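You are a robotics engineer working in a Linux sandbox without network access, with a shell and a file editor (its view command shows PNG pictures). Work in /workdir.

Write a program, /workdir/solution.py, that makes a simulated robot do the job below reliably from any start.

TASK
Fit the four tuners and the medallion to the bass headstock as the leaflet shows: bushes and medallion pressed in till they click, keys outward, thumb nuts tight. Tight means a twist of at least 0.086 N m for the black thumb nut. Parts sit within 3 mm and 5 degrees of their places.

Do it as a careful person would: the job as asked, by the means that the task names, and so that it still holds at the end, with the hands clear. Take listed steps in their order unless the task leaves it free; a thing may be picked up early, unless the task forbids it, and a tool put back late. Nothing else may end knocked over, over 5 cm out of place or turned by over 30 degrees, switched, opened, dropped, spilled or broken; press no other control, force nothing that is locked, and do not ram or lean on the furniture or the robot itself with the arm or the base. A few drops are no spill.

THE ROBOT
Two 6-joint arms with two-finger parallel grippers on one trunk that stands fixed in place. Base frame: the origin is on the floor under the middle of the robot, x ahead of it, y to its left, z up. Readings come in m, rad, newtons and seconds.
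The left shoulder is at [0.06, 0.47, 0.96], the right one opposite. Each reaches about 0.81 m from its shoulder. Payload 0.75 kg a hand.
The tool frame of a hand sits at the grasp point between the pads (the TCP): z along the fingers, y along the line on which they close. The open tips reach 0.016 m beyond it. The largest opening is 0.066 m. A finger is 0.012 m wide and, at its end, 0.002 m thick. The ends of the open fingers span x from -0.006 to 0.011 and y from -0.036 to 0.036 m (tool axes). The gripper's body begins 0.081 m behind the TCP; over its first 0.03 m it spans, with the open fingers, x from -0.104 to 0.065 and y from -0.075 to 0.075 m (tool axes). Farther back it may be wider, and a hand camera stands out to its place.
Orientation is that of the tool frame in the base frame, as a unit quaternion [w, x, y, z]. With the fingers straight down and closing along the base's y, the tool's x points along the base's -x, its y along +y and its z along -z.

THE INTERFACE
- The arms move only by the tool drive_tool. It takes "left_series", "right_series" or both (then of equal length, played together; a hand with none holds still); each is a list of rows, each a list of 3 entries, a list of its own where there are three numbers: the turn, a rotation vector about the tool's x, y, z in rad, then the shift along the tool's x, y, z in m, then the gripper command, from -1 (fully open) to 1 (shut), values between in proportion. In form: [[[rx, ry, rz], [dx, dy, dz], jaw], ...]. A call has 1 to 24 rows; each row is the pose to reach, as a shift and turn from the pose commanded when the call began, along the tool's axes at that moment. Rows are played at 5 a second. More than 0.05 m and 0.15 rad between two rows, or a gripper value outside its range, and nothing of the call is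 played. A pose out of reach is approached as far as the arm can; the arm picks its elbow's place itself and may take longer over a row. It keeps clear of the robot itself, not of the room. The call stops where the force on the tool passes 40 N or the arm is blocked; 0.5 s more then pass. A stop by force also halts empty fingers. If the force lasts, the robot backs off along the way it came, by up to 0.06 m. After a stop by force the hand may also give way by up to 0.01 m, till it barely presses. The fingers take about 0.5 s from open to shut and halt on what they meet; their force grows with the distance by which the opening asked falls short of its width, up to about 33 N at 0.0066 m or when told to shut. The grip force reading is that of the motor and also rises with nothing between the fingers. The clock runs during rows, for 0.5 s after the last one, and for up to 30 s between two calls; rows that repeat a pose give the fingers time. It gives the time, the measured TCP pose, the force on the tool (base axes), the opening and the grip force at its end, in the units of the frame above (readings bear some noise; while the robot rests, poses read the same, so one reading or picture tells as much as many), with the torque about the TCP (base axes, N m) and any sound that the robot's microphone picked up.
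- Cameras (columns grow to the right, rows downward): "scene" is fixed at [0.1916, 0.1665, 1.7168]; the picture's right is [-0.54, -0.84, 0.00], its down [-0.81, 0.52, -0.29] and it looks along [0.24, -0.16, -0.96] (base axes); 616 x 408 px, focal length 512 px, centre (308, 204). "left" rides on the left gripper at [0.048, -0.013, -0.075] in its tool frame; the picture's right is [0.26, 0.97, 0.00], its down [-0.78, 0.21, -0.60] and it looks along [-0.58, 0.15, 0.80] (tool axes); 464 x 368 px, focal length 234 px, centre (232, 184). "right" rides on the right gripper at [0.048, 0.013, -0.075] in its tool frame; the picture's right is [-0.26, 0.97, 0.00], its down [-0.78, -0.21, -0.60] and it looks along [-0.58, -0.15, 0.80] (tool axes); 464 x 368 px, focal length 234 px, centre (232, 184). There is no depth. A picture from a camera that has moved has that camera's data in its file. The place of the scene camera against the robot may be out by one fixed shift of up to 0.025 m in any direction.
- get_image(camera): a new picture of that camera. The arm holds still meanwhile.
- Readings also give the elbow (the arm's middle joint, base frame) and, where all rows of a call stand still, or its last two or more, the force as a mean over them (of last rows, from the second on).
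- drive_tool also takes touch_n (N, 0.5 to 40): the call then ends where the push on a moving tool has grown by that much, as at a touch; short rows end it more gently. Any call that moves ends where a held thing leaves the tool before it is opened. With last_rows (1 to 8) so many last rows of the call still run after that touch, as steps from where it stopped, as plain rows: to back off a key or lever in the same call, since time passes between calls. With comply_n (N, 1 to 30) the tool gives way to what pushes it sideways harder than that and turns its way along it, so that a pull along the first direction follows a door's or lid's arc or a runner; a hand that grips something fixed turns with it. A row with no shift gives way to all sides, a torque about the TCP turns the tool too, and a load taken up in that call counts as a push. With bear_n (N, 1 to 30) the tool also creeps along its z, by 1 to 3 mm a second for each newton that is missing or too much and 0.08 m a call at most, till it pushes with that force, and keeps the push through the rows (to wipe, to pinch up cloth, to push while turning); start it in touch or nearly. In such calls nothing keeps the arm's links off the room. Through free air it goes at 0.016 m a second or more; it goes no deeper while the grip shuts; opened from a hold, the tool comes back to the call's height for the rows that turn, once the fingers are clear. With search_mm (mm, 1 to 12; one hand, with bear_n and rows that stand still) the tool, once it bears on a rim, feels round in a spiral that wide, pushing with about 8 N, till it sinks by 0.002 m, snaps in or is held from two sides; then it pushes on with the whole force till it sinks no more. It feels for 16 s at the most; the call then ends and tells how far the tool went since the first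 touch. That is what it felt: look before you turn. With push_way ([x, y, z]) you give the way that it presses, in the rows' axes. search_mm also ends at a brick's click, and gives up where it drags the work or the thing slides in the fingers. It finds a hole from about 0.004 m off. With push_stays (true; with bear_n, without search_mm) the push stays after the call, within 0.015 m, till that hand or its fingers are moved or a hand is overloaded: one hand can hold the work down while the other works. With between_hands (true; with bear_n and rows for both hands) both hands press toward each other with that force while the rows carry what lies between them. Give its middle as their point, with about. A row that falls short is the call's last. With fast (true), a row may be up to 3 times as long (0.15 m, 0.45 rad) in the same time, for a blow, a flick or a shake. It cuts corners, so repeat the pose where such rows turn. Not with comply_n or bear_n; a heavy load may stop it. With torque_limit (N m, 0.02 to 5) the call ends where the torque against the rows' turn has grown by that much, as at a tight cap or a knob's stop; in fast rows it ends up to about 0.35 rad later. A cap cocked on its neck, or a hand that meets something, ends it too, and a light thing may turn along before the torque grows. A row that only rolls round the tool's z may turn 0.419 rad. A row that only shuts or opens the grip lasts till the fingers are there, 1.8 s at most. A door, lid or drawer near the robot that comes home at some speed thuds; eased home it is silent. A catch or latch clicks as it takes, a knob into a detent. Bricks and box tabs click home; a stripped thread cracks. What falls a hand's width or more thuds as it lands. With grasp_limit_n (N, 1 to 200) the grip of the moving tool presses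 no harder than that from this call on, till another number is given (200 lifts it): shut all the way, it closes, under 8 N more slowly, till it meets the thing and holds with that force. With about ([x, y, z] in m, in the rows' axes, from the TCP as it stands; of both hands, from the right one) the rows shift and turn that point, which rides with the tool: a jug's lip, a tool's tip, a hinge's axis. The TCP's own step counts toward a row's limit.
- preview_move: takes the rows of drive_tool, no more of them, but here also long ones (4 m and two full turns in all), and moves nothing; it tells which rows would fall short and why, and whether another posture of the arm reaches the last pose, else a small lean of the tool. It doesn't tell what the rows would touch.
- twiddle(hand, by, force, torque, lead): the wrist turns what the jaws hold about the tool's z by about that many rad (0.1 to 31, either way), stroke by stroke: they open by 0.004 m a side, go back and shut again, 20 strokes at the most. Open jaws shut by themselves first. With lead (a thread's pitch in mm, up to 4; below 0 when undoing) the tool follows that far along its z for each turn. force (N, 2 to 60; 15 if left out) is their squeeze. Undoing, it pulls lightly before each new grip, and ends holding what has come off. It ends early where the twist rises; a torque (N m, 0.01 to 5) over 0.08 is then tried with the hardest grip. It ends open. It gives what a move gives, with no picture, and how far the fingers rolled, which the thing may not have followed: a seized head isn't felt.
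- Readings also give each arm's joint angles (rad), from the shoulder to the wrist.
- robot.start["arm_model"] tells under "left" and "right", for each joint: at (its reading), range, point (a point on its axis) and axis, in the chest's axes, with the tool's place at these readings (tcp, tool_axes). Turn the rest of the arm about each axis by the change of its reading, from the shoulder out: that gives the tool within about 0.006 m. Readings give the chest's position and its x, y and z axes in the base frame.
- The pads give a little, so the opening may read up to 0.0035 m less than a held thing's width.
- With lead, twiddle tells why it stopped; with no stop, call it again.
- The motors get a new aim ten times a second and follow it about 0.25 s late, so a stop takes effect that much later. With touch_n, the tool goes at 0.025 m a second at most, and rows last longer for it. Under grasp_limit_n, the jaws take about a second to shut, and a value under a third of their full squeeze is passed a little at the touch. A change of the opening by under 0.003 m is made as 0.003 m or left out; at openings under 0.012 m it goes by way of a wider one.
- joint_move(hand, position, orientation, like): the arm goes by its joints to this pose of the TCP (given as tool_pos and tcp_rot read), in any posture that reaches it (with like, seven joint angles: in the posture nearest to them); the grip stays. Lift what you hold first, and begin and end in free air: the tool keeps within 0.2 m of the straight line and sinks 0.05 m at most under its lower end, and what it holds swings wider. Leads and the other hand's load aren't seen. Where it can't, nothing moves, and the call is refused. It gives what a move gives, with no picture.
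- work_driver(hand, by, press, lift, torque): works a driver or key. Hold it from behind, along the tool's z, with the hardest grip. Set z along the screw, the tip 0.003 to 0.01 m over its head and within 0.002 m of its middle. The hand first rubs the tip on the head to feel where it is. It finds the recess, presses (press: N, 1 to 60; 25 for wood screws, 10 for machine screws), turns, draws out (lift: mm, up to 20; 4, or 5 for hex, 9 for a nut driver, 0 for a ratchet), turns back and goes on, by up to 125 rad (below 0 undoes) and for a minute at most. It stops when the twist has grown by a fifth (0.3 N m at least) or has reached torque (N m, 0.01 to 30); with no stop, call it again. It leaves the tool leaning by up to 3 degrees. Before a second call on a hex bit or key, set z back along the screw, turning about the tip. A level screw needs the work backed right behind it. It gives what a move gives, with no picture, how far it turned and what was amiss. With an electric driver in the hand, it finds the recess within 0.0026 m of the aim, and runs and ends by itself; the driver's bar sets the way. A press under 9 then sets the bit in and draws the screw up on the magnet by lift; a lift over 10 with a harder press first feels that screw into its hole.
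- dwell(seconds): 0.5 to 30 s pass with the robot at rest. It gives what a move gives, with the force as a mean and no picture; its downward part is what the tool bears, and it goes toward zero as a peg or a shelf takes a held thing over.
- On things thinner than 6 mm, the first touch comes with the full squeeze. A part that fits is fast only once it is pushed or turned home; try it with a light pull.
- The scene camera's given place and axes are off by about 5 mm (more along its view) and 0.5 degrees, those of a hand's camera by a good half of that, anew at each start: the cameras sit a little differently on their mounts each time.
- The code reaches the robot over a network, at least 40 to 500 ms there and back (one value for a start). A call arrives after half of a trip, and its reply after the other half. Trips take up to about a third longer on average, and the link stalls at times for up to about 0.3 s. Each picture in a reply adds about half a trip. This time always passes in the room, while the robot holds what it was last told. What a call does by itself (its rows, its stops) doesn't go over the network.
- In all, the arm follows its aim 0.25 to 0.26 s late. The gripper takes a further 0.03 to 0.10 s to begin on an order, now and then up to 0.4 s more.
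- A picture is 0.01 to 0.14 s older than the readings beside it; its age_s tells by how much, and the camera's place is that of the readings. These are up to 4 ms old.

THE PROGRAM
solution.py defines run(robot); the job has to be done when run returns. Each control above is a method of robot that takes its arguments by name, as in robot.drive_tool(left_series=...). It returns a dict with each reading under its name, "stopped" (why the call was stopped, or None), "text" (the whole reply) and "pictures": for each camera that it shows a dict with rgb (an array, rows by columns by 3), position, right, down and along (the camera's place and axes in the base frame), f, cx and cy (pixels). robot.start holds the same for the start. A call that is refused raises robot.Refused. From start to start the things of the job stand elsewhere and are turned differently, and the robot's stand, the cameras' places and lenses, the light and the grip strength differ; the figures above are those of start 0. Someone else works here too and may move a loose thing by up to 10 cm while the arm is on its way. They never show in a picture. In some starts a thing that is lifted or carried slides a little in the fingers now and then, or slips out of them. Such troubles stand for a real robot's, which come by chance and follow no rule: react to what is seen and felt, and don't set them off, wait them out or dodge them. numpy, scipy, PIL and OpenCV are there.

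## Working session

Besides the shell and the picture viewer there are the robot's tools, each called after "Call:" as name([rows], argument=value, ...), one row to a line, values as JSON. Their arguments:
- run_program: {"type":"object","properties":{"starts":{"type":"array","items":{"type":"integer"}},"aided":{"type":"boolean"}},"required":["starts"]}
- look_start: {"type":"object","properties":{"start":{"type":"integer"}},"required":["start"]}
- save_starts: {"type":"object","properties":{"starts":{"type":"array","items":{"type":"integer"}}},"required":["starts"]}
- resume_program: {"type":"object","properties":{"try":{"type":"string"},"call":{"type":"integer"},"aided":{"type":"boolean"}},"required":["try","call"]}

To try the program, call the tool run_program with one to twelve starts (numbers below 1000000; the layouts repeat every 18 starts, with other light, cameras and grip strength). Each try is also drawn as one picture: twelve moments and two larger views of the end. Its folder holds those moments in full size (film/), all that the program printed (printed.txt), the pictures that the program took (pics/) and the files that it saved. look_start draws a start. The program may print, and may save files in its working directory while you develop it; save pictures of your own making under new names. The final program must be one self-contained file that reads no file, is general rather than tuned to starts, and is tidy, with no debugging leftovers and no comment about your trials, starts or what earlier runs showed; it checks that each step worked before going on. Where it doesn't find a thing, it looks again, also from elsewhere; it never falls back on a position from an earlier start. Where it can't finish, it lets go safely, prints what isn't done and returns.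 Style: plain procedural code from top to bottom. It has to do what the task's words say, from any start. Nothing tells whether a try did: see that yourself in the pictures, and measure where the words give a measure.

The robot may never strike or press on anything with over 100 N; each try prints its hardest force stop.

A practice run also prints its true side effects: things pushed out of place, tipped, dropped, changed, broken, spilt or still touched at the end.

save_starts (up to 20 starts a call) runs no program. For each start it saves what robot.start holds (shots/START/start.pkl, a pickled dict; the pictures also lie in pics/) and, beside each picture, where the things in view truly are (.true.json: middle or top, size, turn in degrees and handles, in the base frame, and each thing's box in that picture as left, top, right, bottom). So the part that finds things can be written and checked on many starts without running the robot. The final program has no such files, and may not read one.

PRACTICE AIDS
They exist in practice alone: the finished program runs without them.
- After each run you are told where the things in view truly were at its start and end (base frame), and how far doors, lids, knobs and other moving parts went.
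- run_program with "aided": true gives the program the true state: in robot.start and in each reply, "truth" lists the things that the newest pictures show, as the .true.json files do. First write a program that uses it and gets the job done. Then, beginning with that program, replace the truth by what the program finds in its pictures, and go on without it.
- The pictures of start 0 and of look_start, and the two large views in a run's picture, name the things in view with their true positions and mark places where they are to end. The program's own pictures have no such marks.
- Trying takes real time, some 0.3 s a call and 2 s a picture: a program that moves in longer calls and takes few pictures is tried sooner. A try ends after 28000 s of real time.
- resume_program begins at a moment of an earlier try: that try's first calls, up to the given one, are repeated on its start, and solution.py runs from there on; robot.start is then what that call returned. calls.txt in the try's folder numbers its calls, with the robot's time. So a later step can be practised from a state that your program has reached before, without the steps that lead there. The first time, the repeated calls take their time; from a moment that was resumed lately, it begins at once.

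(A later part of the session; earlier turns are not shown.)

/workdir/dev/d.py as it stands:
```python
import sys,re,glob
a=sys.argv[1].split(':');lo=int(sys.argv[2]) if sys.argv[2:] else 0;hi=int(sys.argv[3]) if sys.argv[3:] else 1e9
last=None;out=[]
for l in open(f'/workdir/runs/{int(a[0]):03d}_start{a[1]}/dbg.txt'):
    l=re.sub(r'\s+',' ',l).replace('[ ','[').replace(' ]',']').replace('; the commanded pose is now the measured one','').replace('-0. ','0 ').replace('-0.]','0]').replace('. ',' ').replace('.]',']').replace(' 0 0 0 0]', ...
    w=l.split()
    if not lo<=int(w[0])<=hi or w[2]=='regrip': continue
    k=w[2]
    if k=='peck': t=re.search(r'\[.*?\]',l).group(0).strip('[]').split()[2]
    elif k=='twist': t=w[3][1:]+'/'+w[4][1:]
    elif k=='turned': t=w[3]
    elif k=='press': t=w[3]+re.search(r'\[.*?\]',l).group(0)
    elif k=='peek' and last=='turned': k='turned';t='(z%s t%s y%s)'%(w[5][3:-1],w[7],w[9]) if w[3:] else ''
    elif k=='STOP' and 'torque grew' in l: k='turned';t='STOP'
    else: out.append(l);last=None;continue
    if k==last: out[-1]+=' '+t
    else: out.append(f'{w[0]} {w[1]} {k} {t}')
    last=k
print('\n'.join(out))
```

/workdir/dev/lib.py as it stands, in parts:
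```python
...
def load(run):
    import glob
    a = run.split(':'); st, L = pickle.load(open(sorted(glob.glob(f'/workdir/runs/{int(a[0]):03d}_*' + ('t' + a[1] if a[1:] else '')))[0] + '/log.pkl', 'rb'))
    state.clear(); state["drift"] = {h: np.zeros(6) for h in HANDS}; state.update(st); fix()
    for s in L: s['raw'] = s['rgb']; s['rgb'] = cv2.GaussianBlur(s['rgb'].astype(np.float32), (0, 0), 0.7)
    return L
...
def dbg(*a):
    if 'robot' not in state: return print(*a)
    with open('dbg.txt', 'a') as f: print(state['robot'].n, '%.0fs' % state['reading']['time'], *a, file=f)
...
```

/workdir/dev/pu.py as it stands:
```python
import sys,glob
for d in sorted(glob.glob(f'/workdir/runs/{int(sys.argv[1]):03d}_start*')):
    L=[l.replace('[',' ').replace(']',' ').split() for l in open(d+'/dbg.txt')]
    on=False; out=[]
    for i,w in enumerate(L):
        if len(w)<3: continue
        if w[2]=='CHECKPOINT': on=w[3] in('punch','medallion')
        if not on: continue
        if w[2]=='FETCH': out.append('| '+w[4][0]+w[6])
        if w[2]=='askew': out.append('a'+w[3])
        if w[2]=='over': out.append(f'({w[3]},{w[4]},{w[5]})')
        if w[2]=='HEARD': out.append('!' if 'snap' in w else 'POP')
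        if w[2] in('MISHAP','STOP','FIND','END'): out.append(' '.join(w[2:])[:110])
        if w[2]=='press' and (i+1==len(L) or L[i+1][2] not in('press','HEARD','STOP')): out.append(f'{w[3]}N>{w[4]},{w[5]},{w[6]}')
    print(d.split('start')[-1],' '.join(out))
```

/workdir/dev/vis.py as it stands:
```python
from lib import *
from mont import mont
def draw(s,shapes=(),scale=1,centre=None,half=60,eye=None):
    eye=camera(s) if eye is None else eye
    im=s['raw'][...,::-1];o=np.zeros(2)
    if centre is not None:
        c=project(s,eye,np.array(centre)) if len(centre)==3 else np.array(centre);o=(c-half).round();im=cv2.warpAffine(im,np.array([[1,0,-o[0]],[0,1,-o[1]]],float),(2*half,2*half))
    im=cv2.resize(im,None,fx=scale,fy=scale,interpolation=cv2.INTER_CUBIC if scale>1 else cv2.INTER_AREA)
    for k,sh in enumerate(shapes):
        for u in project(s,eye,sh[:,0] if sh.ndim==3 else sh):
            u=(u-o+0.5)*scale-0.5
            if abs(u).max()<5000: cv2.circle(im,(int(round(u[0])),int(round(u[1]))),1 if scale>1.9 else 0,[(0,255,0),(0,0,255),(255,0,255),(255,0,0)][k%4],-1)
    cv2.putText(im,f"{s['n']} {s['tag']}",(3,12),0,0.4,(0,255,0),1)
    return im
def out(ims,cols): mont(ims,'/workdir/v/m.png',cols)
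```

Call:
run_program(starts=[106,107,108,109,110,111], aided=true)

```text
start 106: the program ran to its end; ended at 1222 s after 904 calls; force stops 0; side effects: none; picture: runs/076_start106/film.png
truly, at the start (base frame, m): tuner plate middle [0.45, 0.182, 0.746], turned -67.0 degrees; geared string post middle [0.441, -0.069, 0.769], turned -90.0 degrees; tuner plate middle [0.414, 0.327, 0.746], turned -74.0 degrees; geared string post middle [0.441, -0.123, 0.769], turned -90.0 degrees; tuner plate middle [0.579, 0.196, 0.746], turned -77.0 degrees; geared string post middle [0.441, -0.177, 0.769], turned -90.0 degrees; tuner plate middle [0.579, 0.319, 0.746], turned -84.0 degrees; geared string post middle [0.441, -0.231, 0.769], turned -90.0 degrees; brass bush middle [0.354, 0.166, 0.757], turned -99.0 degrees; black thumb nut middle [0.361, -0.07, 0.766], turned -90.0 degrees; brass bush middle [0.361, 0.13, 0.757], turned -90.0 degrees; black thumb nut middle [0.361, -0.12, 0.766], turned -90.0 degrees; brass bush middle [0.361, 0.08, 0.757], turned -90.0 degrees; black thumb nut middle [0.361, -0.17, 0.766], turned -90.0 degrees; brass bush middle [0.368, 0.015, 0.757], turned -90.0 degrees; black thumb nut middle [0.361, -0.22, 0.766], turned -90.0 degrees
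truly, at the end (base frame, m): tuner plate middle [0.45, 0.182, 0.746], turned -67.0 degrees; tuner plate middle [0.414, 0.327, 0.746], turned -74.0 degrees; tuner plate middle [0.579, 0.196, 0.746], turned -77.0 degrees; geared string post middle [0.441, -0.177, 0.769], turned -90.0 degrees; tuner plate middle [0.579, 0.319, 0.746], turned -84.0 degrees; geared string post middle [0.441, -0.231, 0.769], turned -90.0 degrees; brass bush middle [0.512, 0.108, 0.78], turned -91.0 degrees; brass bush middle [0.554, 0.088, 0.78], turned -80.0 degrees; black thumb nut middle [0.554, 0.111, 0.801], turned -54.0 degrees; black thumb nut middle [0.512, 0.085, 0.801], turned -62.0 degrees; black thumb nut middle [0.554, 0.041, 0.801], turned -84.0 degrees; round blue medallion middle [0.361, -0.02, 0.757], turned -90.0 degrees; red jumper middle [0.461, 0.484, 0.748], turned -78.0 degrees; black wound coil middle [0.527, 0.478, 0.746], turned -94.0 degrees; cream wound coil middle [0.587, 0.478, 0.746], turned -87.0 degrees
Trouble with pressing the bushes: dropped

start 107: the program ran to its end; ended at 1304 s after 844 calls; force stops 0; side effects: none; picture: runs/076_start107/film.png
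truly, at the start (base frame, m): tuner plate middle [0.469, 0.221, 0.746], turned -76.0 degrees; geared string post middle [0.441, -0.069, 0.769], turned -90.0 degrees; tuner plate middle [0.468, 0.348, 0.746], turned -73.0 degrees; geared string post middle [0.441, -0.123, 0.769], turned -90.0 degrees; tuner plate middle [0.581, 0.216, 0.746], turned -95.0 degrees; geared string post middle [0.441, -0.177, 0.769], turned -90.0 degrees; tuner plate middle [0.704, 0.24, 0.746], turned -69.0 degrees; geared string post middle [0.441, -0.231, 0.769], turned -90.0 degrees; brass bush middle [0.365, 0.165, 0.757], turned -96.0 degrees; black thumb nut middle [0.361, -0.07, 0.766], turned -90.0 degrees; brass bush middle [0.361, 0.13, 0.757], turned -90.0 degrees; black thumb nut middle [0.361, -0.12, 0.766], turned -90.0 degrees; brass bush middle [0.361, 0.08, 0.757], turned -90.0 degrees; black thumb nut middle [0.361, -0.17, 0.766], turned -90.0 degrees; brass bush middle [0.361, 0.03, 0.757], turned -90.0 degrees; black thumb nut middle [0.361, -0.22, 0.766], turned -90.0 degrees
truly, at the end (base frame, m): tuner plate middle [0.469, 0.221, 0.746], turned -76.0 degrees; geared string post middle [0.441, -0.069, 0.769], turned -90.0 degrees; tuner plate middle [0.468, 0.348, 0.746], turned -73.0 degrees; geared string post middle [0.441, -0.123, 0.769], turned -90.0 degrees; tuner plate middle [0.581, 0.216, 0.746], turned -95.0 degrees; geared string post middle [0.441, -0.177, 0.769], turned -90.0 degrees; tuner plate middle [0.704, 0.24, 0.746], turned -69.0 degrees; geared string post middle [0.441, -0.231, 0.769], turned -90.0 degrees; brass bush middle [0.512, 0.108, 0.78], turned -84.0 degrees; black thumb nut middle [0.512, 0.015, 0.801], turned 85.0 degrees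; brass bush middle [0.554, 0.088, 0.78], turned -80.0 degrees; black thumb nut middle [0.554, 0.111, 0.801], turned -56.0 degrees; brass bush middle [0.512, 0.038, 0.78], turned -87.0 degrees; black thumb nut middle [0.512, 0.085, 0.801], turned -97.0 degrees; brass bush middle [0.554, 0.018, 0.781], turned -75.0 degrees; black thumb nut middle [0.554, 0.041, 0.801], turned -83.0 degrees
Trouble with pressing the bushes: dropped

start 108: the program ran to its end; ended at 747 s after 554 calls; force stops 0; side effects: none; picture: runs/076_start108/film.png
truly, at the start (base frame, m): tuner plate middle [0.455, 0.162, 0.746], turned -78.0 degrees; geared string post middle [0.441, -0.069, 0.769], turned -90.0 degrees; tuner plate middle [0.424, 0.283, 0.746], turned -104.0 degrees; geared string post middle [0.441, -0.123, 0.769], turned -90.0 degrees; tuner plate middle [0.573, 0.181, 0.746], turned -75.0 degrees; geared string post middle [0.441, -0.177, 0.769], turned -90.0 degrees; tuner plate middle [0.565, 0.317, 0.746], turned -90.0 degrees; geared string post middle [0.441, -0.231, 0.769], turned -90.0 degrees; brass bush middle [0.361, 0.18, 0.757], turned -90.0 degrees; black thumb nut middle [0.361, -0.07, 0.766], turned -90.0 degrees; brass bush middle [0.371, 0.114, 0.757], turned -92.0 degrees; black thumb nut middle [0.361, -0.12, 0.766], turned -90.0 degrees; brass bush middle [0.35, 0.067, 0.757], turned -94.0 degrees; black thumb nut middle [0.361, -0.17, 0.766], turned -90.0 degrees; brass bush middle [0.361, 0.03, 0.757], turned -90.0 degrees; black thumb nut middle [0.361, -0.22, 0.766], turned -90.0 degrees
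truly, at the end (base frame, m): tuner plate middle [0.455, 0.162, 0.746], turned -78.0 degrees; geared string post middle [0.441, -0.069, 0.769], turned -90.0 degrees; tuner plate middle [0.424, 0.283, 0.746], turned -104.0 degrees; geared string post middle [0.441, -0.123, 0.769], turned -90.0 degrees; tuner plate middle [0.573, 0.181, 0.746], turned -75.0 degrees; geared string post middle [0.441, -0.177, 0.769], turned -90.0 degrees; tuner plate middle [0.565, 0.317, 0.746], turned -90.0 degrees; geared string post middle [0.441, -0.231, 0.769], turned -90.0 degrees; brass bush middle [0.512, 0.108, 0.78], turned -87.0 degrees; black thumb nut middle [0.554, 0.111, 0.801], turned -62.0 degrees; brass bush middle [0.554, 0.088, 0.78], turned -82.0 degrees; black thumb nut middle [0.512, 0.085, 0.801], turned -68.0 degrees; brass bush middle [0.512, 0.038, 0.78], turned -85.0 degrees; black thumb nut middle [0.554, 0.041, 0.801], turned -66.0 degrees; brass bush middle [0.554, 0.018, 0.78], turned -77.0 degrees; black thumb nut middle [0.512, 0.015, 0.801], turned -82.0 degrees
Trouble with pressing the bushes: dropped

start 109: the program ran to its end; ended at 1741 s after 1260 calls; force stops 0; side effects: none; picture: runs/076_start109/film.png
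truly, at the start (base frame, m): tuner plate middle [0.461, 0.142, 0.746], turned -88.0 degrees; geared string post middle [0.441, -0.069, 0.769], turned -90.0 degrees; tuner plate middle [0.433, 0.295, 0.746], turned -68.0 degrees; geared string post middle [0.441, -0.123, 0.769], turned -90.0 degrees; tuner plate middle [0.568, 0.177, 0.746], turned -80.0 degrees; geared string post middle [0.441, -0.177, 0.769], turned -90.0 degrees; tuner plate middle [0.57, 0.329, 0.746], turned -76.0 degrees; geared string post middle [0.441, -0.231, 0.769], turned -90.0 degrees; brass bush middle [0.36, 0.18, 0.757], turned -91.0 degrees; black thumb nut middle [0.361, -0.07, 0.766], turned -90.0 degrees; brass bush middle [0.361, 0.13, 0.757], turned -90.0 degrees; black thumb nut middle [0.361, -0.12, 0.766], turned -90.0 degrees; brass bush middle [0.35, 0.097, 0.757], turned -88.0 degrees; black thumb nut middle [0.361, -0.17, 0.766], turned -90.0 degrees; brass bush middle [0.361, 0.03, 0.757], turned -90.0 degrees; black thumb nut middle [0.361, -0.22, 0.766], turned -90.0 degrees
truly, at the end (base frame, m): tuner plate middle [0.461, 0.142, 0.746], turned -88.0 degrees; geared string post middle [0.441, -0.069, 0.769], turned -90.0 degrees; tuner plate middle [0.433, 0.295, 0.746], turned -68.0 degrees; geared string post middle [0.441, -0.123, 0.769], turned -90.0 degrees; tuner plate middle [0.568, 0.177, 0.746], turned -80.0 degrees; geared string post middle [0.441, -0.177, 0.769], turned -90.0 degrees; tuner plate middle [0.57, 0.329, 0.746], turned -76.0 degrees; geared string post middle [0.441, -0.231, 0.769], turned -90.0 degrees; brass bush middle [0.512, 0.108, 0.78], turned -87.0 degrees; black thumb nut middle [0.487, -0.032, 0.749], turned -105.0 degrees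; brass bush middle [0.554, 0.088, 0.78], turned -76.0 degrees; brass bush middle [0.512, 0.038, 0.78], turned -77.0 degrees; black thumb nut middle [0.512, 0.085, 0.801], turned -62.0 degrees; brass bush middle [0.554, 0.018, 0.78], turned -75.0 degrees; black thumb nut middle [0.554, 0.042, 0.801], turned -83.0 degrees; round blue medallion middle [0.361, -0.02, 0.757], turned -90.0 degrees
Trouble with pressing the bushes: dropped

start 110: the program ran to its end; ended at 653 s after 577 calls; force stops 0; side effects: none; picture: runs/076_start110/film.png
truly, at the start (base frame, m): tuner plate middle [0.46, 0.117, 0.746], turned -120.0 degrees; geared string post middle [0.441, -0.069, 0.769], turned -90.0 degrees; tuner plate middle [0.453, 0.282, 0.746], turned -59.0 degrees; geared string post middle [0.441, -0.123, 0.769], turned -90.0 degrees; tuner plate middle [0.574, 0.203, 0.746], turned -89.0 degrees; geared string post middle [0.441, -0.177, 0.769], turned -90.0 degrees; tuner plate middle [0.614, 0.334, 0.746], turned -62.0 degrees; geared string post middle [0.441, -0.231, 0.769], turned -90.0 degrees; brass bush middle [0.361, 0.18, 0.757], turned -90.0 degrees; black thumb nut middle [0.361, -0.07, 0.766], turned -90.0 degrees; brass bush middle [0.354, 0.115, 0.757], turned -93.0 degrees; black thumb nut middle [0.361, -0.12, 0.766], turned -90.0 degrees; brass bush middle [0.361, 0.08, 0.757], turned -90.0 degrees; black thumb nut middle [0.361, -0.17, 0.766], turned -90.0 degrees; brass bush middle [0.361, 0.03, 0.757], turned -90.0 degrees; black thumb nut middle [0.361, -0.22, 0.766], turned -90.0 degrees
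truly, at the end (base frame, m): tuner plate middle [0.46, 0.117, 0.746], turned -120.0 degrees; geared string post middle [0.441, -0.069, 0.769], turned -90.0 degrees; tuner plate middle [0.453, 0.282, 0.746], turned -59.0 degrees; tuner plate middle [0.574, 0.203, 0.746], turned -89.0 degrees; geared string post middle [0.441, -0.177, 0.769], turned -90.0 degrees; tuner plate middle [0.614, 0.334, 0.746], turned -62.0 degrees; geared string post middle [0.441, -0.231, 0.769], turned -90.0 degrees; brass bush middle [0.512, 0.108, 0.78], turned -88.0 degrees; black thumb nut middle [0.554, 0.111, 0.801], turned -57.0 degrees; brass bush middle [0.554, 0.088, 0.78], turned -79.0 degrees; black thumb nut middle [0.512, 0.085, 0.801], turned -66.0 degrees; brass bush middle [0.512, 0.038, 0.78], turned -81.0 degrees; black thumb nut middle [0.554, 0.041, 0.801], turned -64.0 degrees; brass bush middle [0.554, 0.018, 0.78], turned -73.0 degrees; black thumb nut middle [0.512, 0.015, 0.801], turned -82.0 degrees; round blue medallion middle [0.361, -0.02, 0.757], turned -90.0 degrees
Trouble with pressing the bushes: dropped

start 111: the program ran to its end; ended at 1042 s after 868 calls; force stops 0; side effects: none; picture: runs/076_start111/film.png
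truly, at the start (base frame, m): tuner plate middle [0.456, 0.178, 0.746], turned -79.0 degrees; geared string post middle [0.441, -0.069, 0.769], turned -90.0 degrees; tuner plate middle [0.464, 0.287, 0.746], turned -81.0 degrees; geared string post middle [0.441, -0.123, 0.769], turned -90.0 degrees; tuner plate middle [0.58, 0.207, 0.746], turned -89.0 degrees; geared string post middle [0.441, -0.177, 0.769], turned -90.0 degrees; tuner plate middle [0.685, 0.312, 0.746], turned -72.0 degrees; geared string post middle [0.441, -0.231, 0.769], turned -90.0 degrees; brass bush middle [0.354, 0.195, 0.757], turned -90.0 degrees; black thumb nut middle [0.361, -0.07, 0.766], turned -90.0 degrees; brass bush middle [0.358, 0.155, 0.757], turned -105.0 degrees; black thumb nut middle [0.361, -0.12, 0.766], turned -90.0 degrees; brass bush middle [0.363, 0.112, 0.757], turned -89.0 degrees; black thumb nut middle [0.361, -0.17, 0.766], turned -90.0 degrees; brass bush middle [0.355, 0.048, 0.757], turned -86.0 degrees; black thumb nut middle [0.361, -0.22, 0.766], turned -90.0 degrees
truly, at the end (base frame, m): tuner plate middle [0.456, 0.178, 0.746], turned -79.0 degrees; geared string post middle [0.441, -0.069, 0.769], turned -90.0 degrees; tuner plate middle [0.464, 0.287, 0.746], turned -81.0 degrees; geared string post middle [0.441, -0.123, 0.769], turned -90.0 degrees; tuner plate middle [0.58, 0.207, 0.746], turned -89.0 degrees; geared string post middle [0.441, -0.177, 0.769], turned -90.0 degrees; tuner plate middle [0.685, 0.312, 0.746], turned -72.0 degrees; geared string post middle [0.441, -0.231, 0.769], turned -90.0 degrees; brass bush middle [0.512, 0.108, 0.78], turned -88.0 degrees; black thumb nut middle [0.512, 0.015, 0.801], turned 100.0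 degrees; brass bush middle [0.554, 0.088, 0.78], turned -95.0 degrees; brass bush middle [0.512, 0.038, 0.78], turned -82.0 degrees; black thumb nut middle [0.512, 0.085, 0.801], turned -63.0 degrees; brass bush middle [0.554, 0.018, 0.78], turned -66.0 degrees; black thumb nut middle [0.554, 0.041, 0.801], turned -83.0 degrees; round blue medallion middle [0.361, -0.02, 0.757], turned -90.0 degrees
Trouble with pressing the bushes: dropped
```

```bash
cd /workdir && export PYTHONPATH=.:$PYTHONPATH && for s in 106 107 109 111; do echo "=== $s"; python dev/d.py 76:$s 60 | sed -n '/DROPPED/,$p' | grep -E "fallen 0.[5-9]|SHIFT|NOTE|MISHAP|GAVE|stage|GONE|STOP|HEARD" | cut -c1-130 | head -24; done; python dev/pu.py 76 | tail -8 | cut -c1-200
```

```text
=== 106
356 454s NOTE DROPPED
357 454s MISHAP dropped
396 493s fallen 0.63 lying [517.1 24 794.3 0 0 127.6] [0.519, 0.029, 0.793] tilt 90 yaw -142.0
398 498s stage [400 277 741.2] 0.035
398 498s SHIFT left lying 0 5 10 [0 -0.42 -0.91]
415 522s fallen 0.65 lying [517.3 23.8 793.9 -0.1 0 127.9] [0.519, 0.029, 0.793] tilt 90 yaw -142.0
417 527s stage [395 275 741.2] 0.035
417 527s SHIFT left lying 1 5 16.4 [0.3 -0.3 -0.91]
464 604s fallen 0.67 lying [517.4 23.5 794 -0.1 0 128.4] [0.519, 0.029, 0.793] tilt 90 yaw -142.0
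466 608s stage [400 277 741.2] 0.035
466 608s SHIFT left lying 2 5 10 [0.3 -0.3 -0.91]
484 636s NOTE took 10 0.0162
505 666s fallen 0.67 lying [516.9 23.3 793.9 0 0 129.6] [0.519, 0.029, 0.793] tilt 90 yaw -141.0
507 671s stage [399 276 741.2] 0.035
507 671s SHIFT left lying 3 5 16.4 [0.44 -0.43 -0.79]
535 715s fallen 0.67 lying [517.1 23.5 794.9 -0.1 0 129.2] [0.519, 0.029, 0.793] tilt 90 yaw -141.0
537 720s stage [400 277 741.2] 0.035
537 720s SHIFT left lying 4 5 10 [0.44 -0.43 -0.79]
556 749s NOTE took 10 0.0156
577 779s fallen 0.7 lying [517.8 23.4 793.7 -0.1 0 126.8] [0.52, 0.029, 0.793] tilt 90 yaw -143.0
579 784s stage [400 277 741.2] 0.035
579 784s SHIFT left lying 5 5 10 [0 -0.42 -0.91]
598 810s NOTE took 10 0.016
647 871s HEARD snap
=== 107
395 600s NOTE DROPPED
396 600s MISHAP dropped
433 645s fallen 0.72 lying [550.5 20.9 796.2 0 0 -25.7] [0.544, 0.017, 0.793] tilt 92 yaw -114.0
435 650s stage [399 320 742.16] 0.035
435 650s SHIFT left lying 0 3 16.4 [0.31 -0.29 -0.91]
452 680s NOTE took 16.4 0.0163
490 742s fallen 0.76 lying [402.2 321 751.2 0 0 -72.9] [0.396, 0.318, 0.749] tilt 90 yaw -164.0
740 1128s fallen 0.76 lying [402.1 320.9 750.9 0 0 -73.3] [0.396, 0.318, 0.749] tilt 90 yaw -164.0
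742 1131s stage [387 274 742.16] 0.035
742 1131s SHIFT left lying 0 9 19 [0.35 0.1 -0.93]
761 1164s NOTE took 19 0.0189
795 1218s fallen 0.75 lying [389.3 274.7 752 0 0 -80.9] [0.383, 0.272, 0.749] tilt 90 yaw -171.0
814 1253s NOTE took 16.4 0.0166
=== 109
370 492s NOTE DROPPED
371 492s MISHAP dropped
454 585s NOTE askew
461 595s NOTE square False
675 885s fallen 0.73 lying [535.9 147.1 796.4 0 0 121.6] [0.536, 0.138, 0.792] tilt 71 yaw -104.0
677 888s stage [380 256 744.34] 0.035
677 888s SHIFT left lying 0 12 16.4 [0.37 0 -0.93]
699 923s NOTE took 16.4 0.0163
735 974s fallen 0.67 lying [380.1 256 752.8 0 0 -84.9] [0.382, 0.25, 0.748] tilt 70 yaw 32.0
753 1004s NOTE took 16.4 0.0163
773 1038s NOTE tilted [2.75 -4.92 -0.59]
791 1059s NOTE tilted [1.98 -4.84 -3.09]
809 1082s NOTE tilted [3.11 -4.25 -2.38]
819 1092s NOTE askew
826 1104s NOTE square False
928 1246s fallen 0.63 lying [511.6 7.1 795.2 0 0 82] [0.508, -0.002, 0.792] tilt 71 yaw -60.0
930 1250s stage [381 256 744.34] 0.035
930 1250s SHIFT left lying 0 5 16.4 [0.3 -0.3 -0.91]
951 1282s NOTE took 16.4 0.0163
990 1340s fallen 0.75 lying [378.7 255.8 752.7 0 0 -79.5] [0.381, 0.25, 0.748] tilt 71 yaw 56.0
1009 1372s NOTE took 16.4 0.0167
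1023 1397s NOTE tilted [2.27 -4.62 -2.19]
1043 1419s NOTE askew
1051 1433s NOTE square False
=== 111
396 456s NOTE DROPPED
397 456s MISHAP dropped
454 521s fallen 0.7 lying [546.5 11.7 797.2 0 0 44.9] [0.545, 0.013, 0.793] tilt 90 yaw -46.0
456 526s stage [401 326 743.4] 0.035
456 526s SHIFT left lying 0 5 16.4 [0.31 -0.29 -0.91]
476 556s NOTE took 16.4 0.0162
511 602s fallen 0.8 lying [400.1 325.2 753.6 0 0 -72.4] [0.397, 0.327, 0.749] tilt 90 yaw -163.0
747 877s fallen 0.79 lying [400.1 325.3 753.2 0 0 -72] [0.397, 0.327, 0.749] tilt 90 yaw -163.0
749 880s stage [383 278 743.4] 0.035
749 880s SHIFT left lying 0 9 19 [0.34 0.11 -0.93]
766 904s NOTE took 19 0.0
777 918s fallen 0.85 lying [448.4 364.4 753.4 0 0 -105.3] [0.445, 0.366, 0.749] tilt 90 yaw 165.0
777 918s SHIFT left lying 1 6 19 [0.05 -0.01 -1]
795 945s NOTE took 19 0.0186
830 988s fallen 0.79 lying [382.1 277.7 752.8 0 0 -80] [0.379, 0.279, 0.749] tilt 90 yaw -170.0
848 1016s NOTE took 16.4 0.0168
106 | l18 a0.7 (0.5,-0.3,-0.7) ! 14N>-0.5,0.,-1.1 | l18 a0.2 (-0.1,-0.1,-0.9) ! 5N>-0.2,-0.2,-1.2 | l18 a1.4 (0.4,-0.8,-0.4) ! 17N>-0.7,0.2,-1.4 | l29 MISHAP dropped | l29 a1.5 (0.5,0.6,-0.8) ! 17N>-1
107 | l18 a1.3 (-0.1,-1.1,-0.5) ! 8N>0.,-0.,-1.4 | l18 a0.9 (-0.4,0.,-0.5) ! 5N>-0.4,0.1,-1.1 | l18 a1.3 (0.5,-0.4,-0.1) ! 8N>-0.5,0.2,-1.6 | l29 a0.6 (0.3,0.4,0.1) ! 14N>-0.6,0.1,-1.7 | l29 POP MISHA
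108 | l18 a0.4 (0.5,-0.1,0.2) ! 8N>0.2,0.2,-1.6 | l18 a1.0 (0.6,-0.1,1.5) ! 11N>0.2,-0.5,-3.1 | l18 MISHAP dropped | l18 a0.7 (-0.7,-0.,0.7) ! 11N>-0.,-0.1,-1.4 | l28 a0.3 (-0.6,-0.1,0.8) ! 11N>0.8,-0
109 | l18 a1.7 (0.7,-0.,0.4) ! 11N>0.6,-0.2,-1.6 | l18 a1.7 (0.3,0.2,0.9) ! 11N>0.3,0.2,-1.9 | l18 a0.2 (0.3,0.4,0.8) ! 17N>-0.1,0.1,-1.8 | l27 a0.7 (0.4,0.5,1.) ! 11N>-0.3,0.2,-1.8 | l27 MISHAP dropp
110 | l18 a1.4 (0.6,-0.4,0.2) ! 8N>-0.2,0.,-1.1 | l18 a0.5 (-0.4,1.2,0.5) (0.1,0.3,0.4) ! 8N>-0.3,0.2,-1.5 | l18 a1.5 (-0.2,-0.4,0.3) ! 8N>0.1,0.2,-1.3 | l31 MISHAP dropped | l31 a0.2 (0.7,0.1,0.2) ! 
111 | l18 a1.4 (0.5,0.4,-0.5) ! 8N>-0.3,0.1,-1.4 | l18 a0.3 (0.3,0.1,0.1) ! 11N>0.3,0.2,-1.6 | l18 a0.5 (0.,-0.2,-0.1) ! 8N>-0.3,0.2,-1.5 | l29 a2.4 (-0.8,0.7,-0.) ! 8N>-0.6,0.5,-1.4 | l30 MISHAP drop
```

```bash
cd /workdir && export PYTHONPATH=.:$PYTHONPATH && python dev/d.py 76:107 375 560 | grep -vE " (creep|sight|head|hold)" | cut -c1-150 | head -32; python dev/d.py 76:106 640 | grep -E "fallen 0.[5-9]|SHIFT|NOTE|MISHAP|GAVE|stage|GONE|STOP|HEARD|placed" | cut -c1-130;  python dev/d.py 76:106 398 480 | grep creep | cut -c1-60 | awk 'NR%13>9||NR%13==0' | head -12
```

```text
375 572s press 11[-0.4 0.2 -0.6]
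376 573s HEARD snap
376 573s press 14[-0.6 0.1 -1.7]
377 573s peek [0.554, 0.018, 0.78] tilt 0 yaw -73.0
379 577s FETCH nut left lean 29
390 593s at [-0.7 0.4 -1.1] F [6 1 -2] gap 0.0344
391 594s HEARD pop
393 598s held [1.3 2.9 38.9] F [-1 0 -2] gap 0.0166
395 600s NOTE DROPPED
396 600s peek [0.544, 0.017, 0.793] tilt 92 yaw -114.0
396 600s MISHAP dropped
433 645s fallen 0.72 lying [550.5 20.9 796.2 0 0 -25.7] [0.544, 0.017, 0.793] tilt 92 yaw -114.0
435 650s stage [399 320 742.16] 0.035
435 650s SHIFT left lying 0 3 16.4 [0.31 -0.29 -0.91]
452 680s NOTE took 16.4 0.0163
471 711s peck 7.7 5.1 3.2 2.3 2.3 2.2
479 721s peek [0.396, 0.318, 0.749] tilt 90 yaw -164.0
490 742s fallen 0.76 lying [402.2 321 751.2 0 0 -72.9] [0.396, 0.318, 0.749] tilt 90 yaw -164.0
497 754s FETCH nut left lean 26
508 772s at [-0.1 0 -0.2] F [9 1 -1] gap 0.034
511 776s held [-1.8 -0.3 56.6] F [-3 0 -3] gap 0.0166
514 780s peck 12.4 9.5 9.1 6.7 5.8 2.8 0.4 0.1 -0.1
524 794s peek [0.361, -0.119, 0.766] tilt 0 yaw -87.0
525 796s CHECKPOINT nut
532 803s FETCH nut left lean 26
540 816s at [0.4 0 0.2] F [6 1 -1] gap 0.0337
543 821s held [-2.1 0.6 58.9] F [3 0 -2] gap 0.0166
547 828s peck 4.2 2.7 1.9 0.9 -0.8 -3.5 -7
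554 837s askew 0.7
647 871s HEARD snap
714 949s placed 0.77 [0.554, 0.111, 0.801] tilt 0 yaw -54.0
750 992s placed 0.8 [0.512, 0.085, 0.801] tilt 0 yaw -62.0
786 1036s placed 0.8 [0.554, 0.041, 0.801] tilt 0 yaw -84.0
903 1217s MISHAP no loose nut is to be seen
903 1217s GAVE UP no loose nut is to be seen
428 546s creep [-1.3 -0.1 -2.6] F [3 0 -2] gap 0.026
429 547s creep [0.5 -0.2 2.2] F [3 0 -1] gap 0.026
430 549s creep [-1.2 0.6 0.4] F [-3 1 -1] gap 0.026
431 550s creep [1.4 0.7 4.5] F [-11 0 1] gap 0.026
478 629s creep [-0.9 -0.9 0.8] F [-1 0 -1] gap 0.0192
479 630s creep [-0.8 -0.8 0.4] F [-6 0 0] gap 0.0192
480 632s creep [-0.2 -0.9 -0.3] F [8 1 -1] gap 0.0192
```

```bash
cd /workdir && export PYTHONPATH=.:$PYTHONPATH && grep -H "HEARD" runs/06[5-9]*/dbg.txt runs/07*/dbg.txt | grep -v "HEARD snap$" | cut -c6-110; cat > /tmp/s.py <<'E'
import glob,re,numpy as np
Z=[];Hh=[]
for d in sorted(glob.glob('/workdir/runs/06[5-9]*_*')+glob.glob('/workdir/runs/07*_*')):
    try: L=open(d+'/dbg.txt').read().split('\n')
    except: continue
    ck='';n=0
    for l in L:
        w=l.split()
        if len(w)<3: continue
        if w[2]=='CHECKPOINT': ck=w[3];n=0
        if ck=='punch' and w[2]=='FETCH': n+=1;lean=int(w[-1])
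        if ck=='punch' and n>1 and w[2]=='at': Z.append([lean]+[float(x) for x in re.search(r'\[(.*?)\]',l).group(1).split()])
Z=np.array(Z);print(len(Z),Z.mean(0),Z.std(0),np.sort(Z[:,3])[:8],np.sort(Z[:,3])[-8:])
E
python /tmp/s.py; python dev/d.py 76:106 596 660 | grep -vE " (creep|sight|head|hold)" | cut -c1-120 | head
```

```text
066_start104/dbg.txt:1509 2845s HEARD pop
068_start128/dbg.txt:1195 1998s HEARD pop
068_start130/dbg.txt:1429 2743s HEARD pop
074_start100/dbg.txt:210 268s HEARD thud
075_start102/dbg.txt:287 412s HEARD thud
075_start102/dbg.txt:288 413s HEARD thud
076_start107/dbg.txt:391 594s HEARD pop
106 [ 2.35471698e+01 -3.49056604e-02  1.13207547e-02 -1.18867925e-01] [5.44463051 0.35502922 0.35510316 0.46176716] [-1.1 -1.  -0.9 -0.9 -0.9 -0.8 -0.8 -0.8] [0.6 0.6 0.6 0.6 0.7 0.8 0.9 1. ]
598 810s NOTE took 10 0.016
607 821s FETCH nut left lean 29
613 829s at [0 -0.3 -0.8] F [9 1 -1] gap 0.0336
616 833s held [-0.3 0.7 56.4] F [6 0 -1] gap 0.0166
620 838s peck -4.4 -7.1 -8.7
623 841s askew 1.5
638 861s peck 0.9 -0.5 -0.1 -0.8 -0.8
642 866s over [0.5 0.6 -0.8] F [11 1 2] gap 0.0072
643 867s press 5[0 -0.1 -0.2] 8[-1.1 0.1 -0.2] 11[-0.9 -0.1 -0.3] 14[-1.1 0 -0.3]
647 871s HEARD snap
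```

```bash
cd /workdir/dev && cat > /tmp/t.py <<'E'
from vis import *
L=load('76:106')
ims=[]
for s in L:
    if s['n'] in (393,394,395,396): ims.append(draw(s,[],3,np.array([0.519,0.029,0.793]),50))
T=[(s['n'],[(t['centre'],t['tilt']) for t in s['truth'] if 'nut' in t['name'] and t['tilt']>5]) for s in L if s['n']>590]
print([t for t in T if t[1]][-3:])
for s in L:
    if s['n']>800 and any('nut' in t['name'] and t['tilt']>5 for t in s['truth']): ims.append(draw(s,[],3,np.array([t['centre'] for t in s['truth'] if 'nut' in t['name'] and t['tilt']>5][0]),50))
out(ims[:12],4)
E
PYTHONPATH=.:$PYTHONPATH python /tmp/t.py
```

```text
[(899, [([0.52, 0.03, 0.793], 90)]), (901, [([0.52, 0.03, 0.793], 90)]), (903, [([0.52, 0.03, 0.793], 90)])]
```

View /workdir/v/m.png

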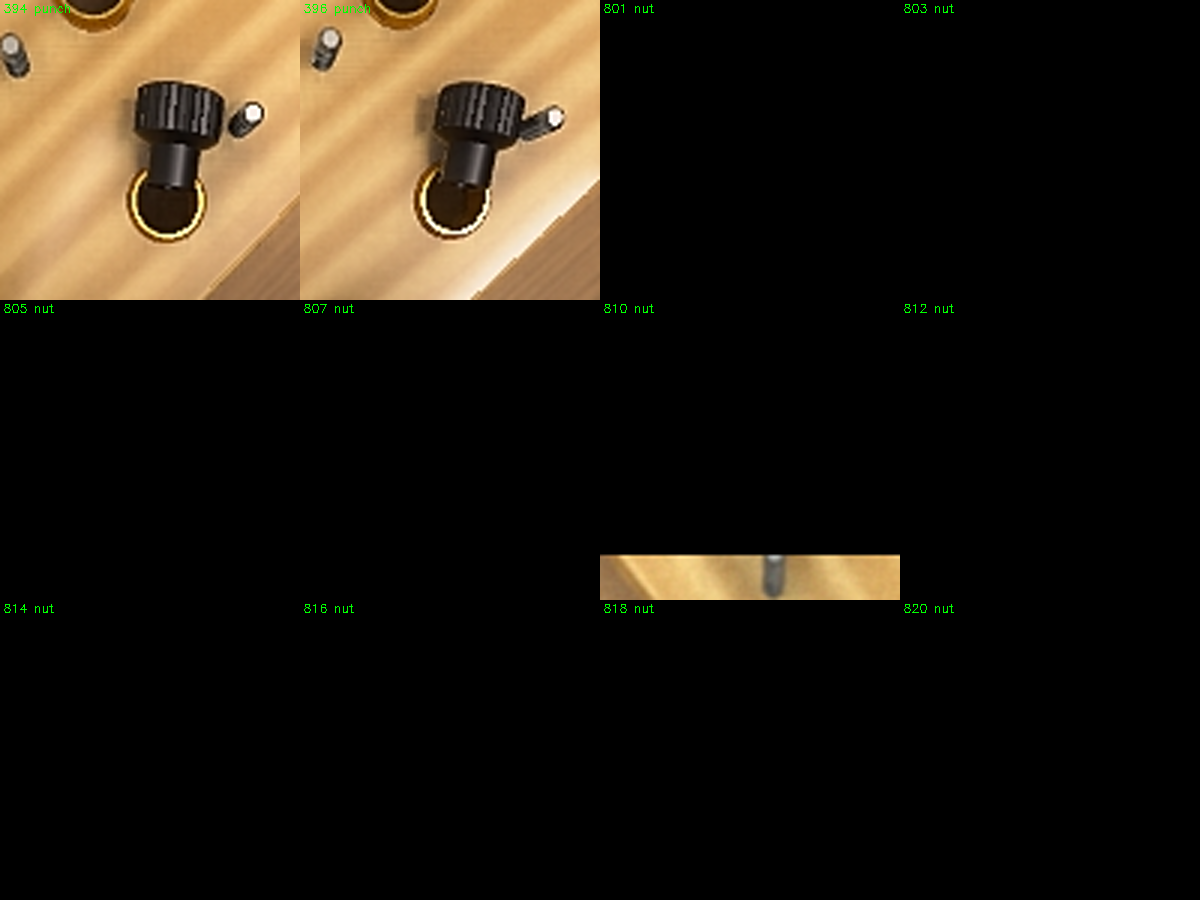

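```bash
cd /workdir && export PYTHONPATH=.:$PYTHONPATH && for a in "66:104 1500 1512" "68:128 1186 1198" "68:130 1420 1432"; do echo "== $a"; python dev/d.py $a | grep -vE " (sight|head)" | cut -c1-150; done
```

```text
== 66:104 1500 1512
1501 2832s dab 0 0
1502 2833s peck 1.7 -1.9 -3.3 -4 -7.4 -10.5 -13
1509 2845s HEARD pop
1509 2845s peck -15.4
1510 2845s hold [-0.2 -0.1] 0.7 tilt 0.2 gap 0.0211
1510 2845s askew 3.2
1511 2847s HEARD snap
== 68:128 1186 1198
1186 1987s peck -9.4 -10.4 -10.3 -11.1 -13.5 -13.1 -13.6 -14.4 -14.6
1195 1998s HEARD pop
1195 1998s peck -15 -15.9
1197 2000s hold [0 0.1 0 0 0 -0.2] 0.8 tilt 0.8 gap 0.0212
1197 2000s askew 3.6
1198 2002s HEARD snap
== 68:130 1420 1432
1420 2729s peck 0.8 -1.2 -4.5 -5.1 -5.9 -8.6 -11.5 -11.3 -13.3
1429 2743s HEARD pop
1429 2743s peck -14.4 -15.7
1431 2744s hold [0 -0.1 0 0 0 -0.2] 0.73 tilt 1.2 gap 0.0211
1431 2744s askew 2.1
1432 2746s HEARD snap
```

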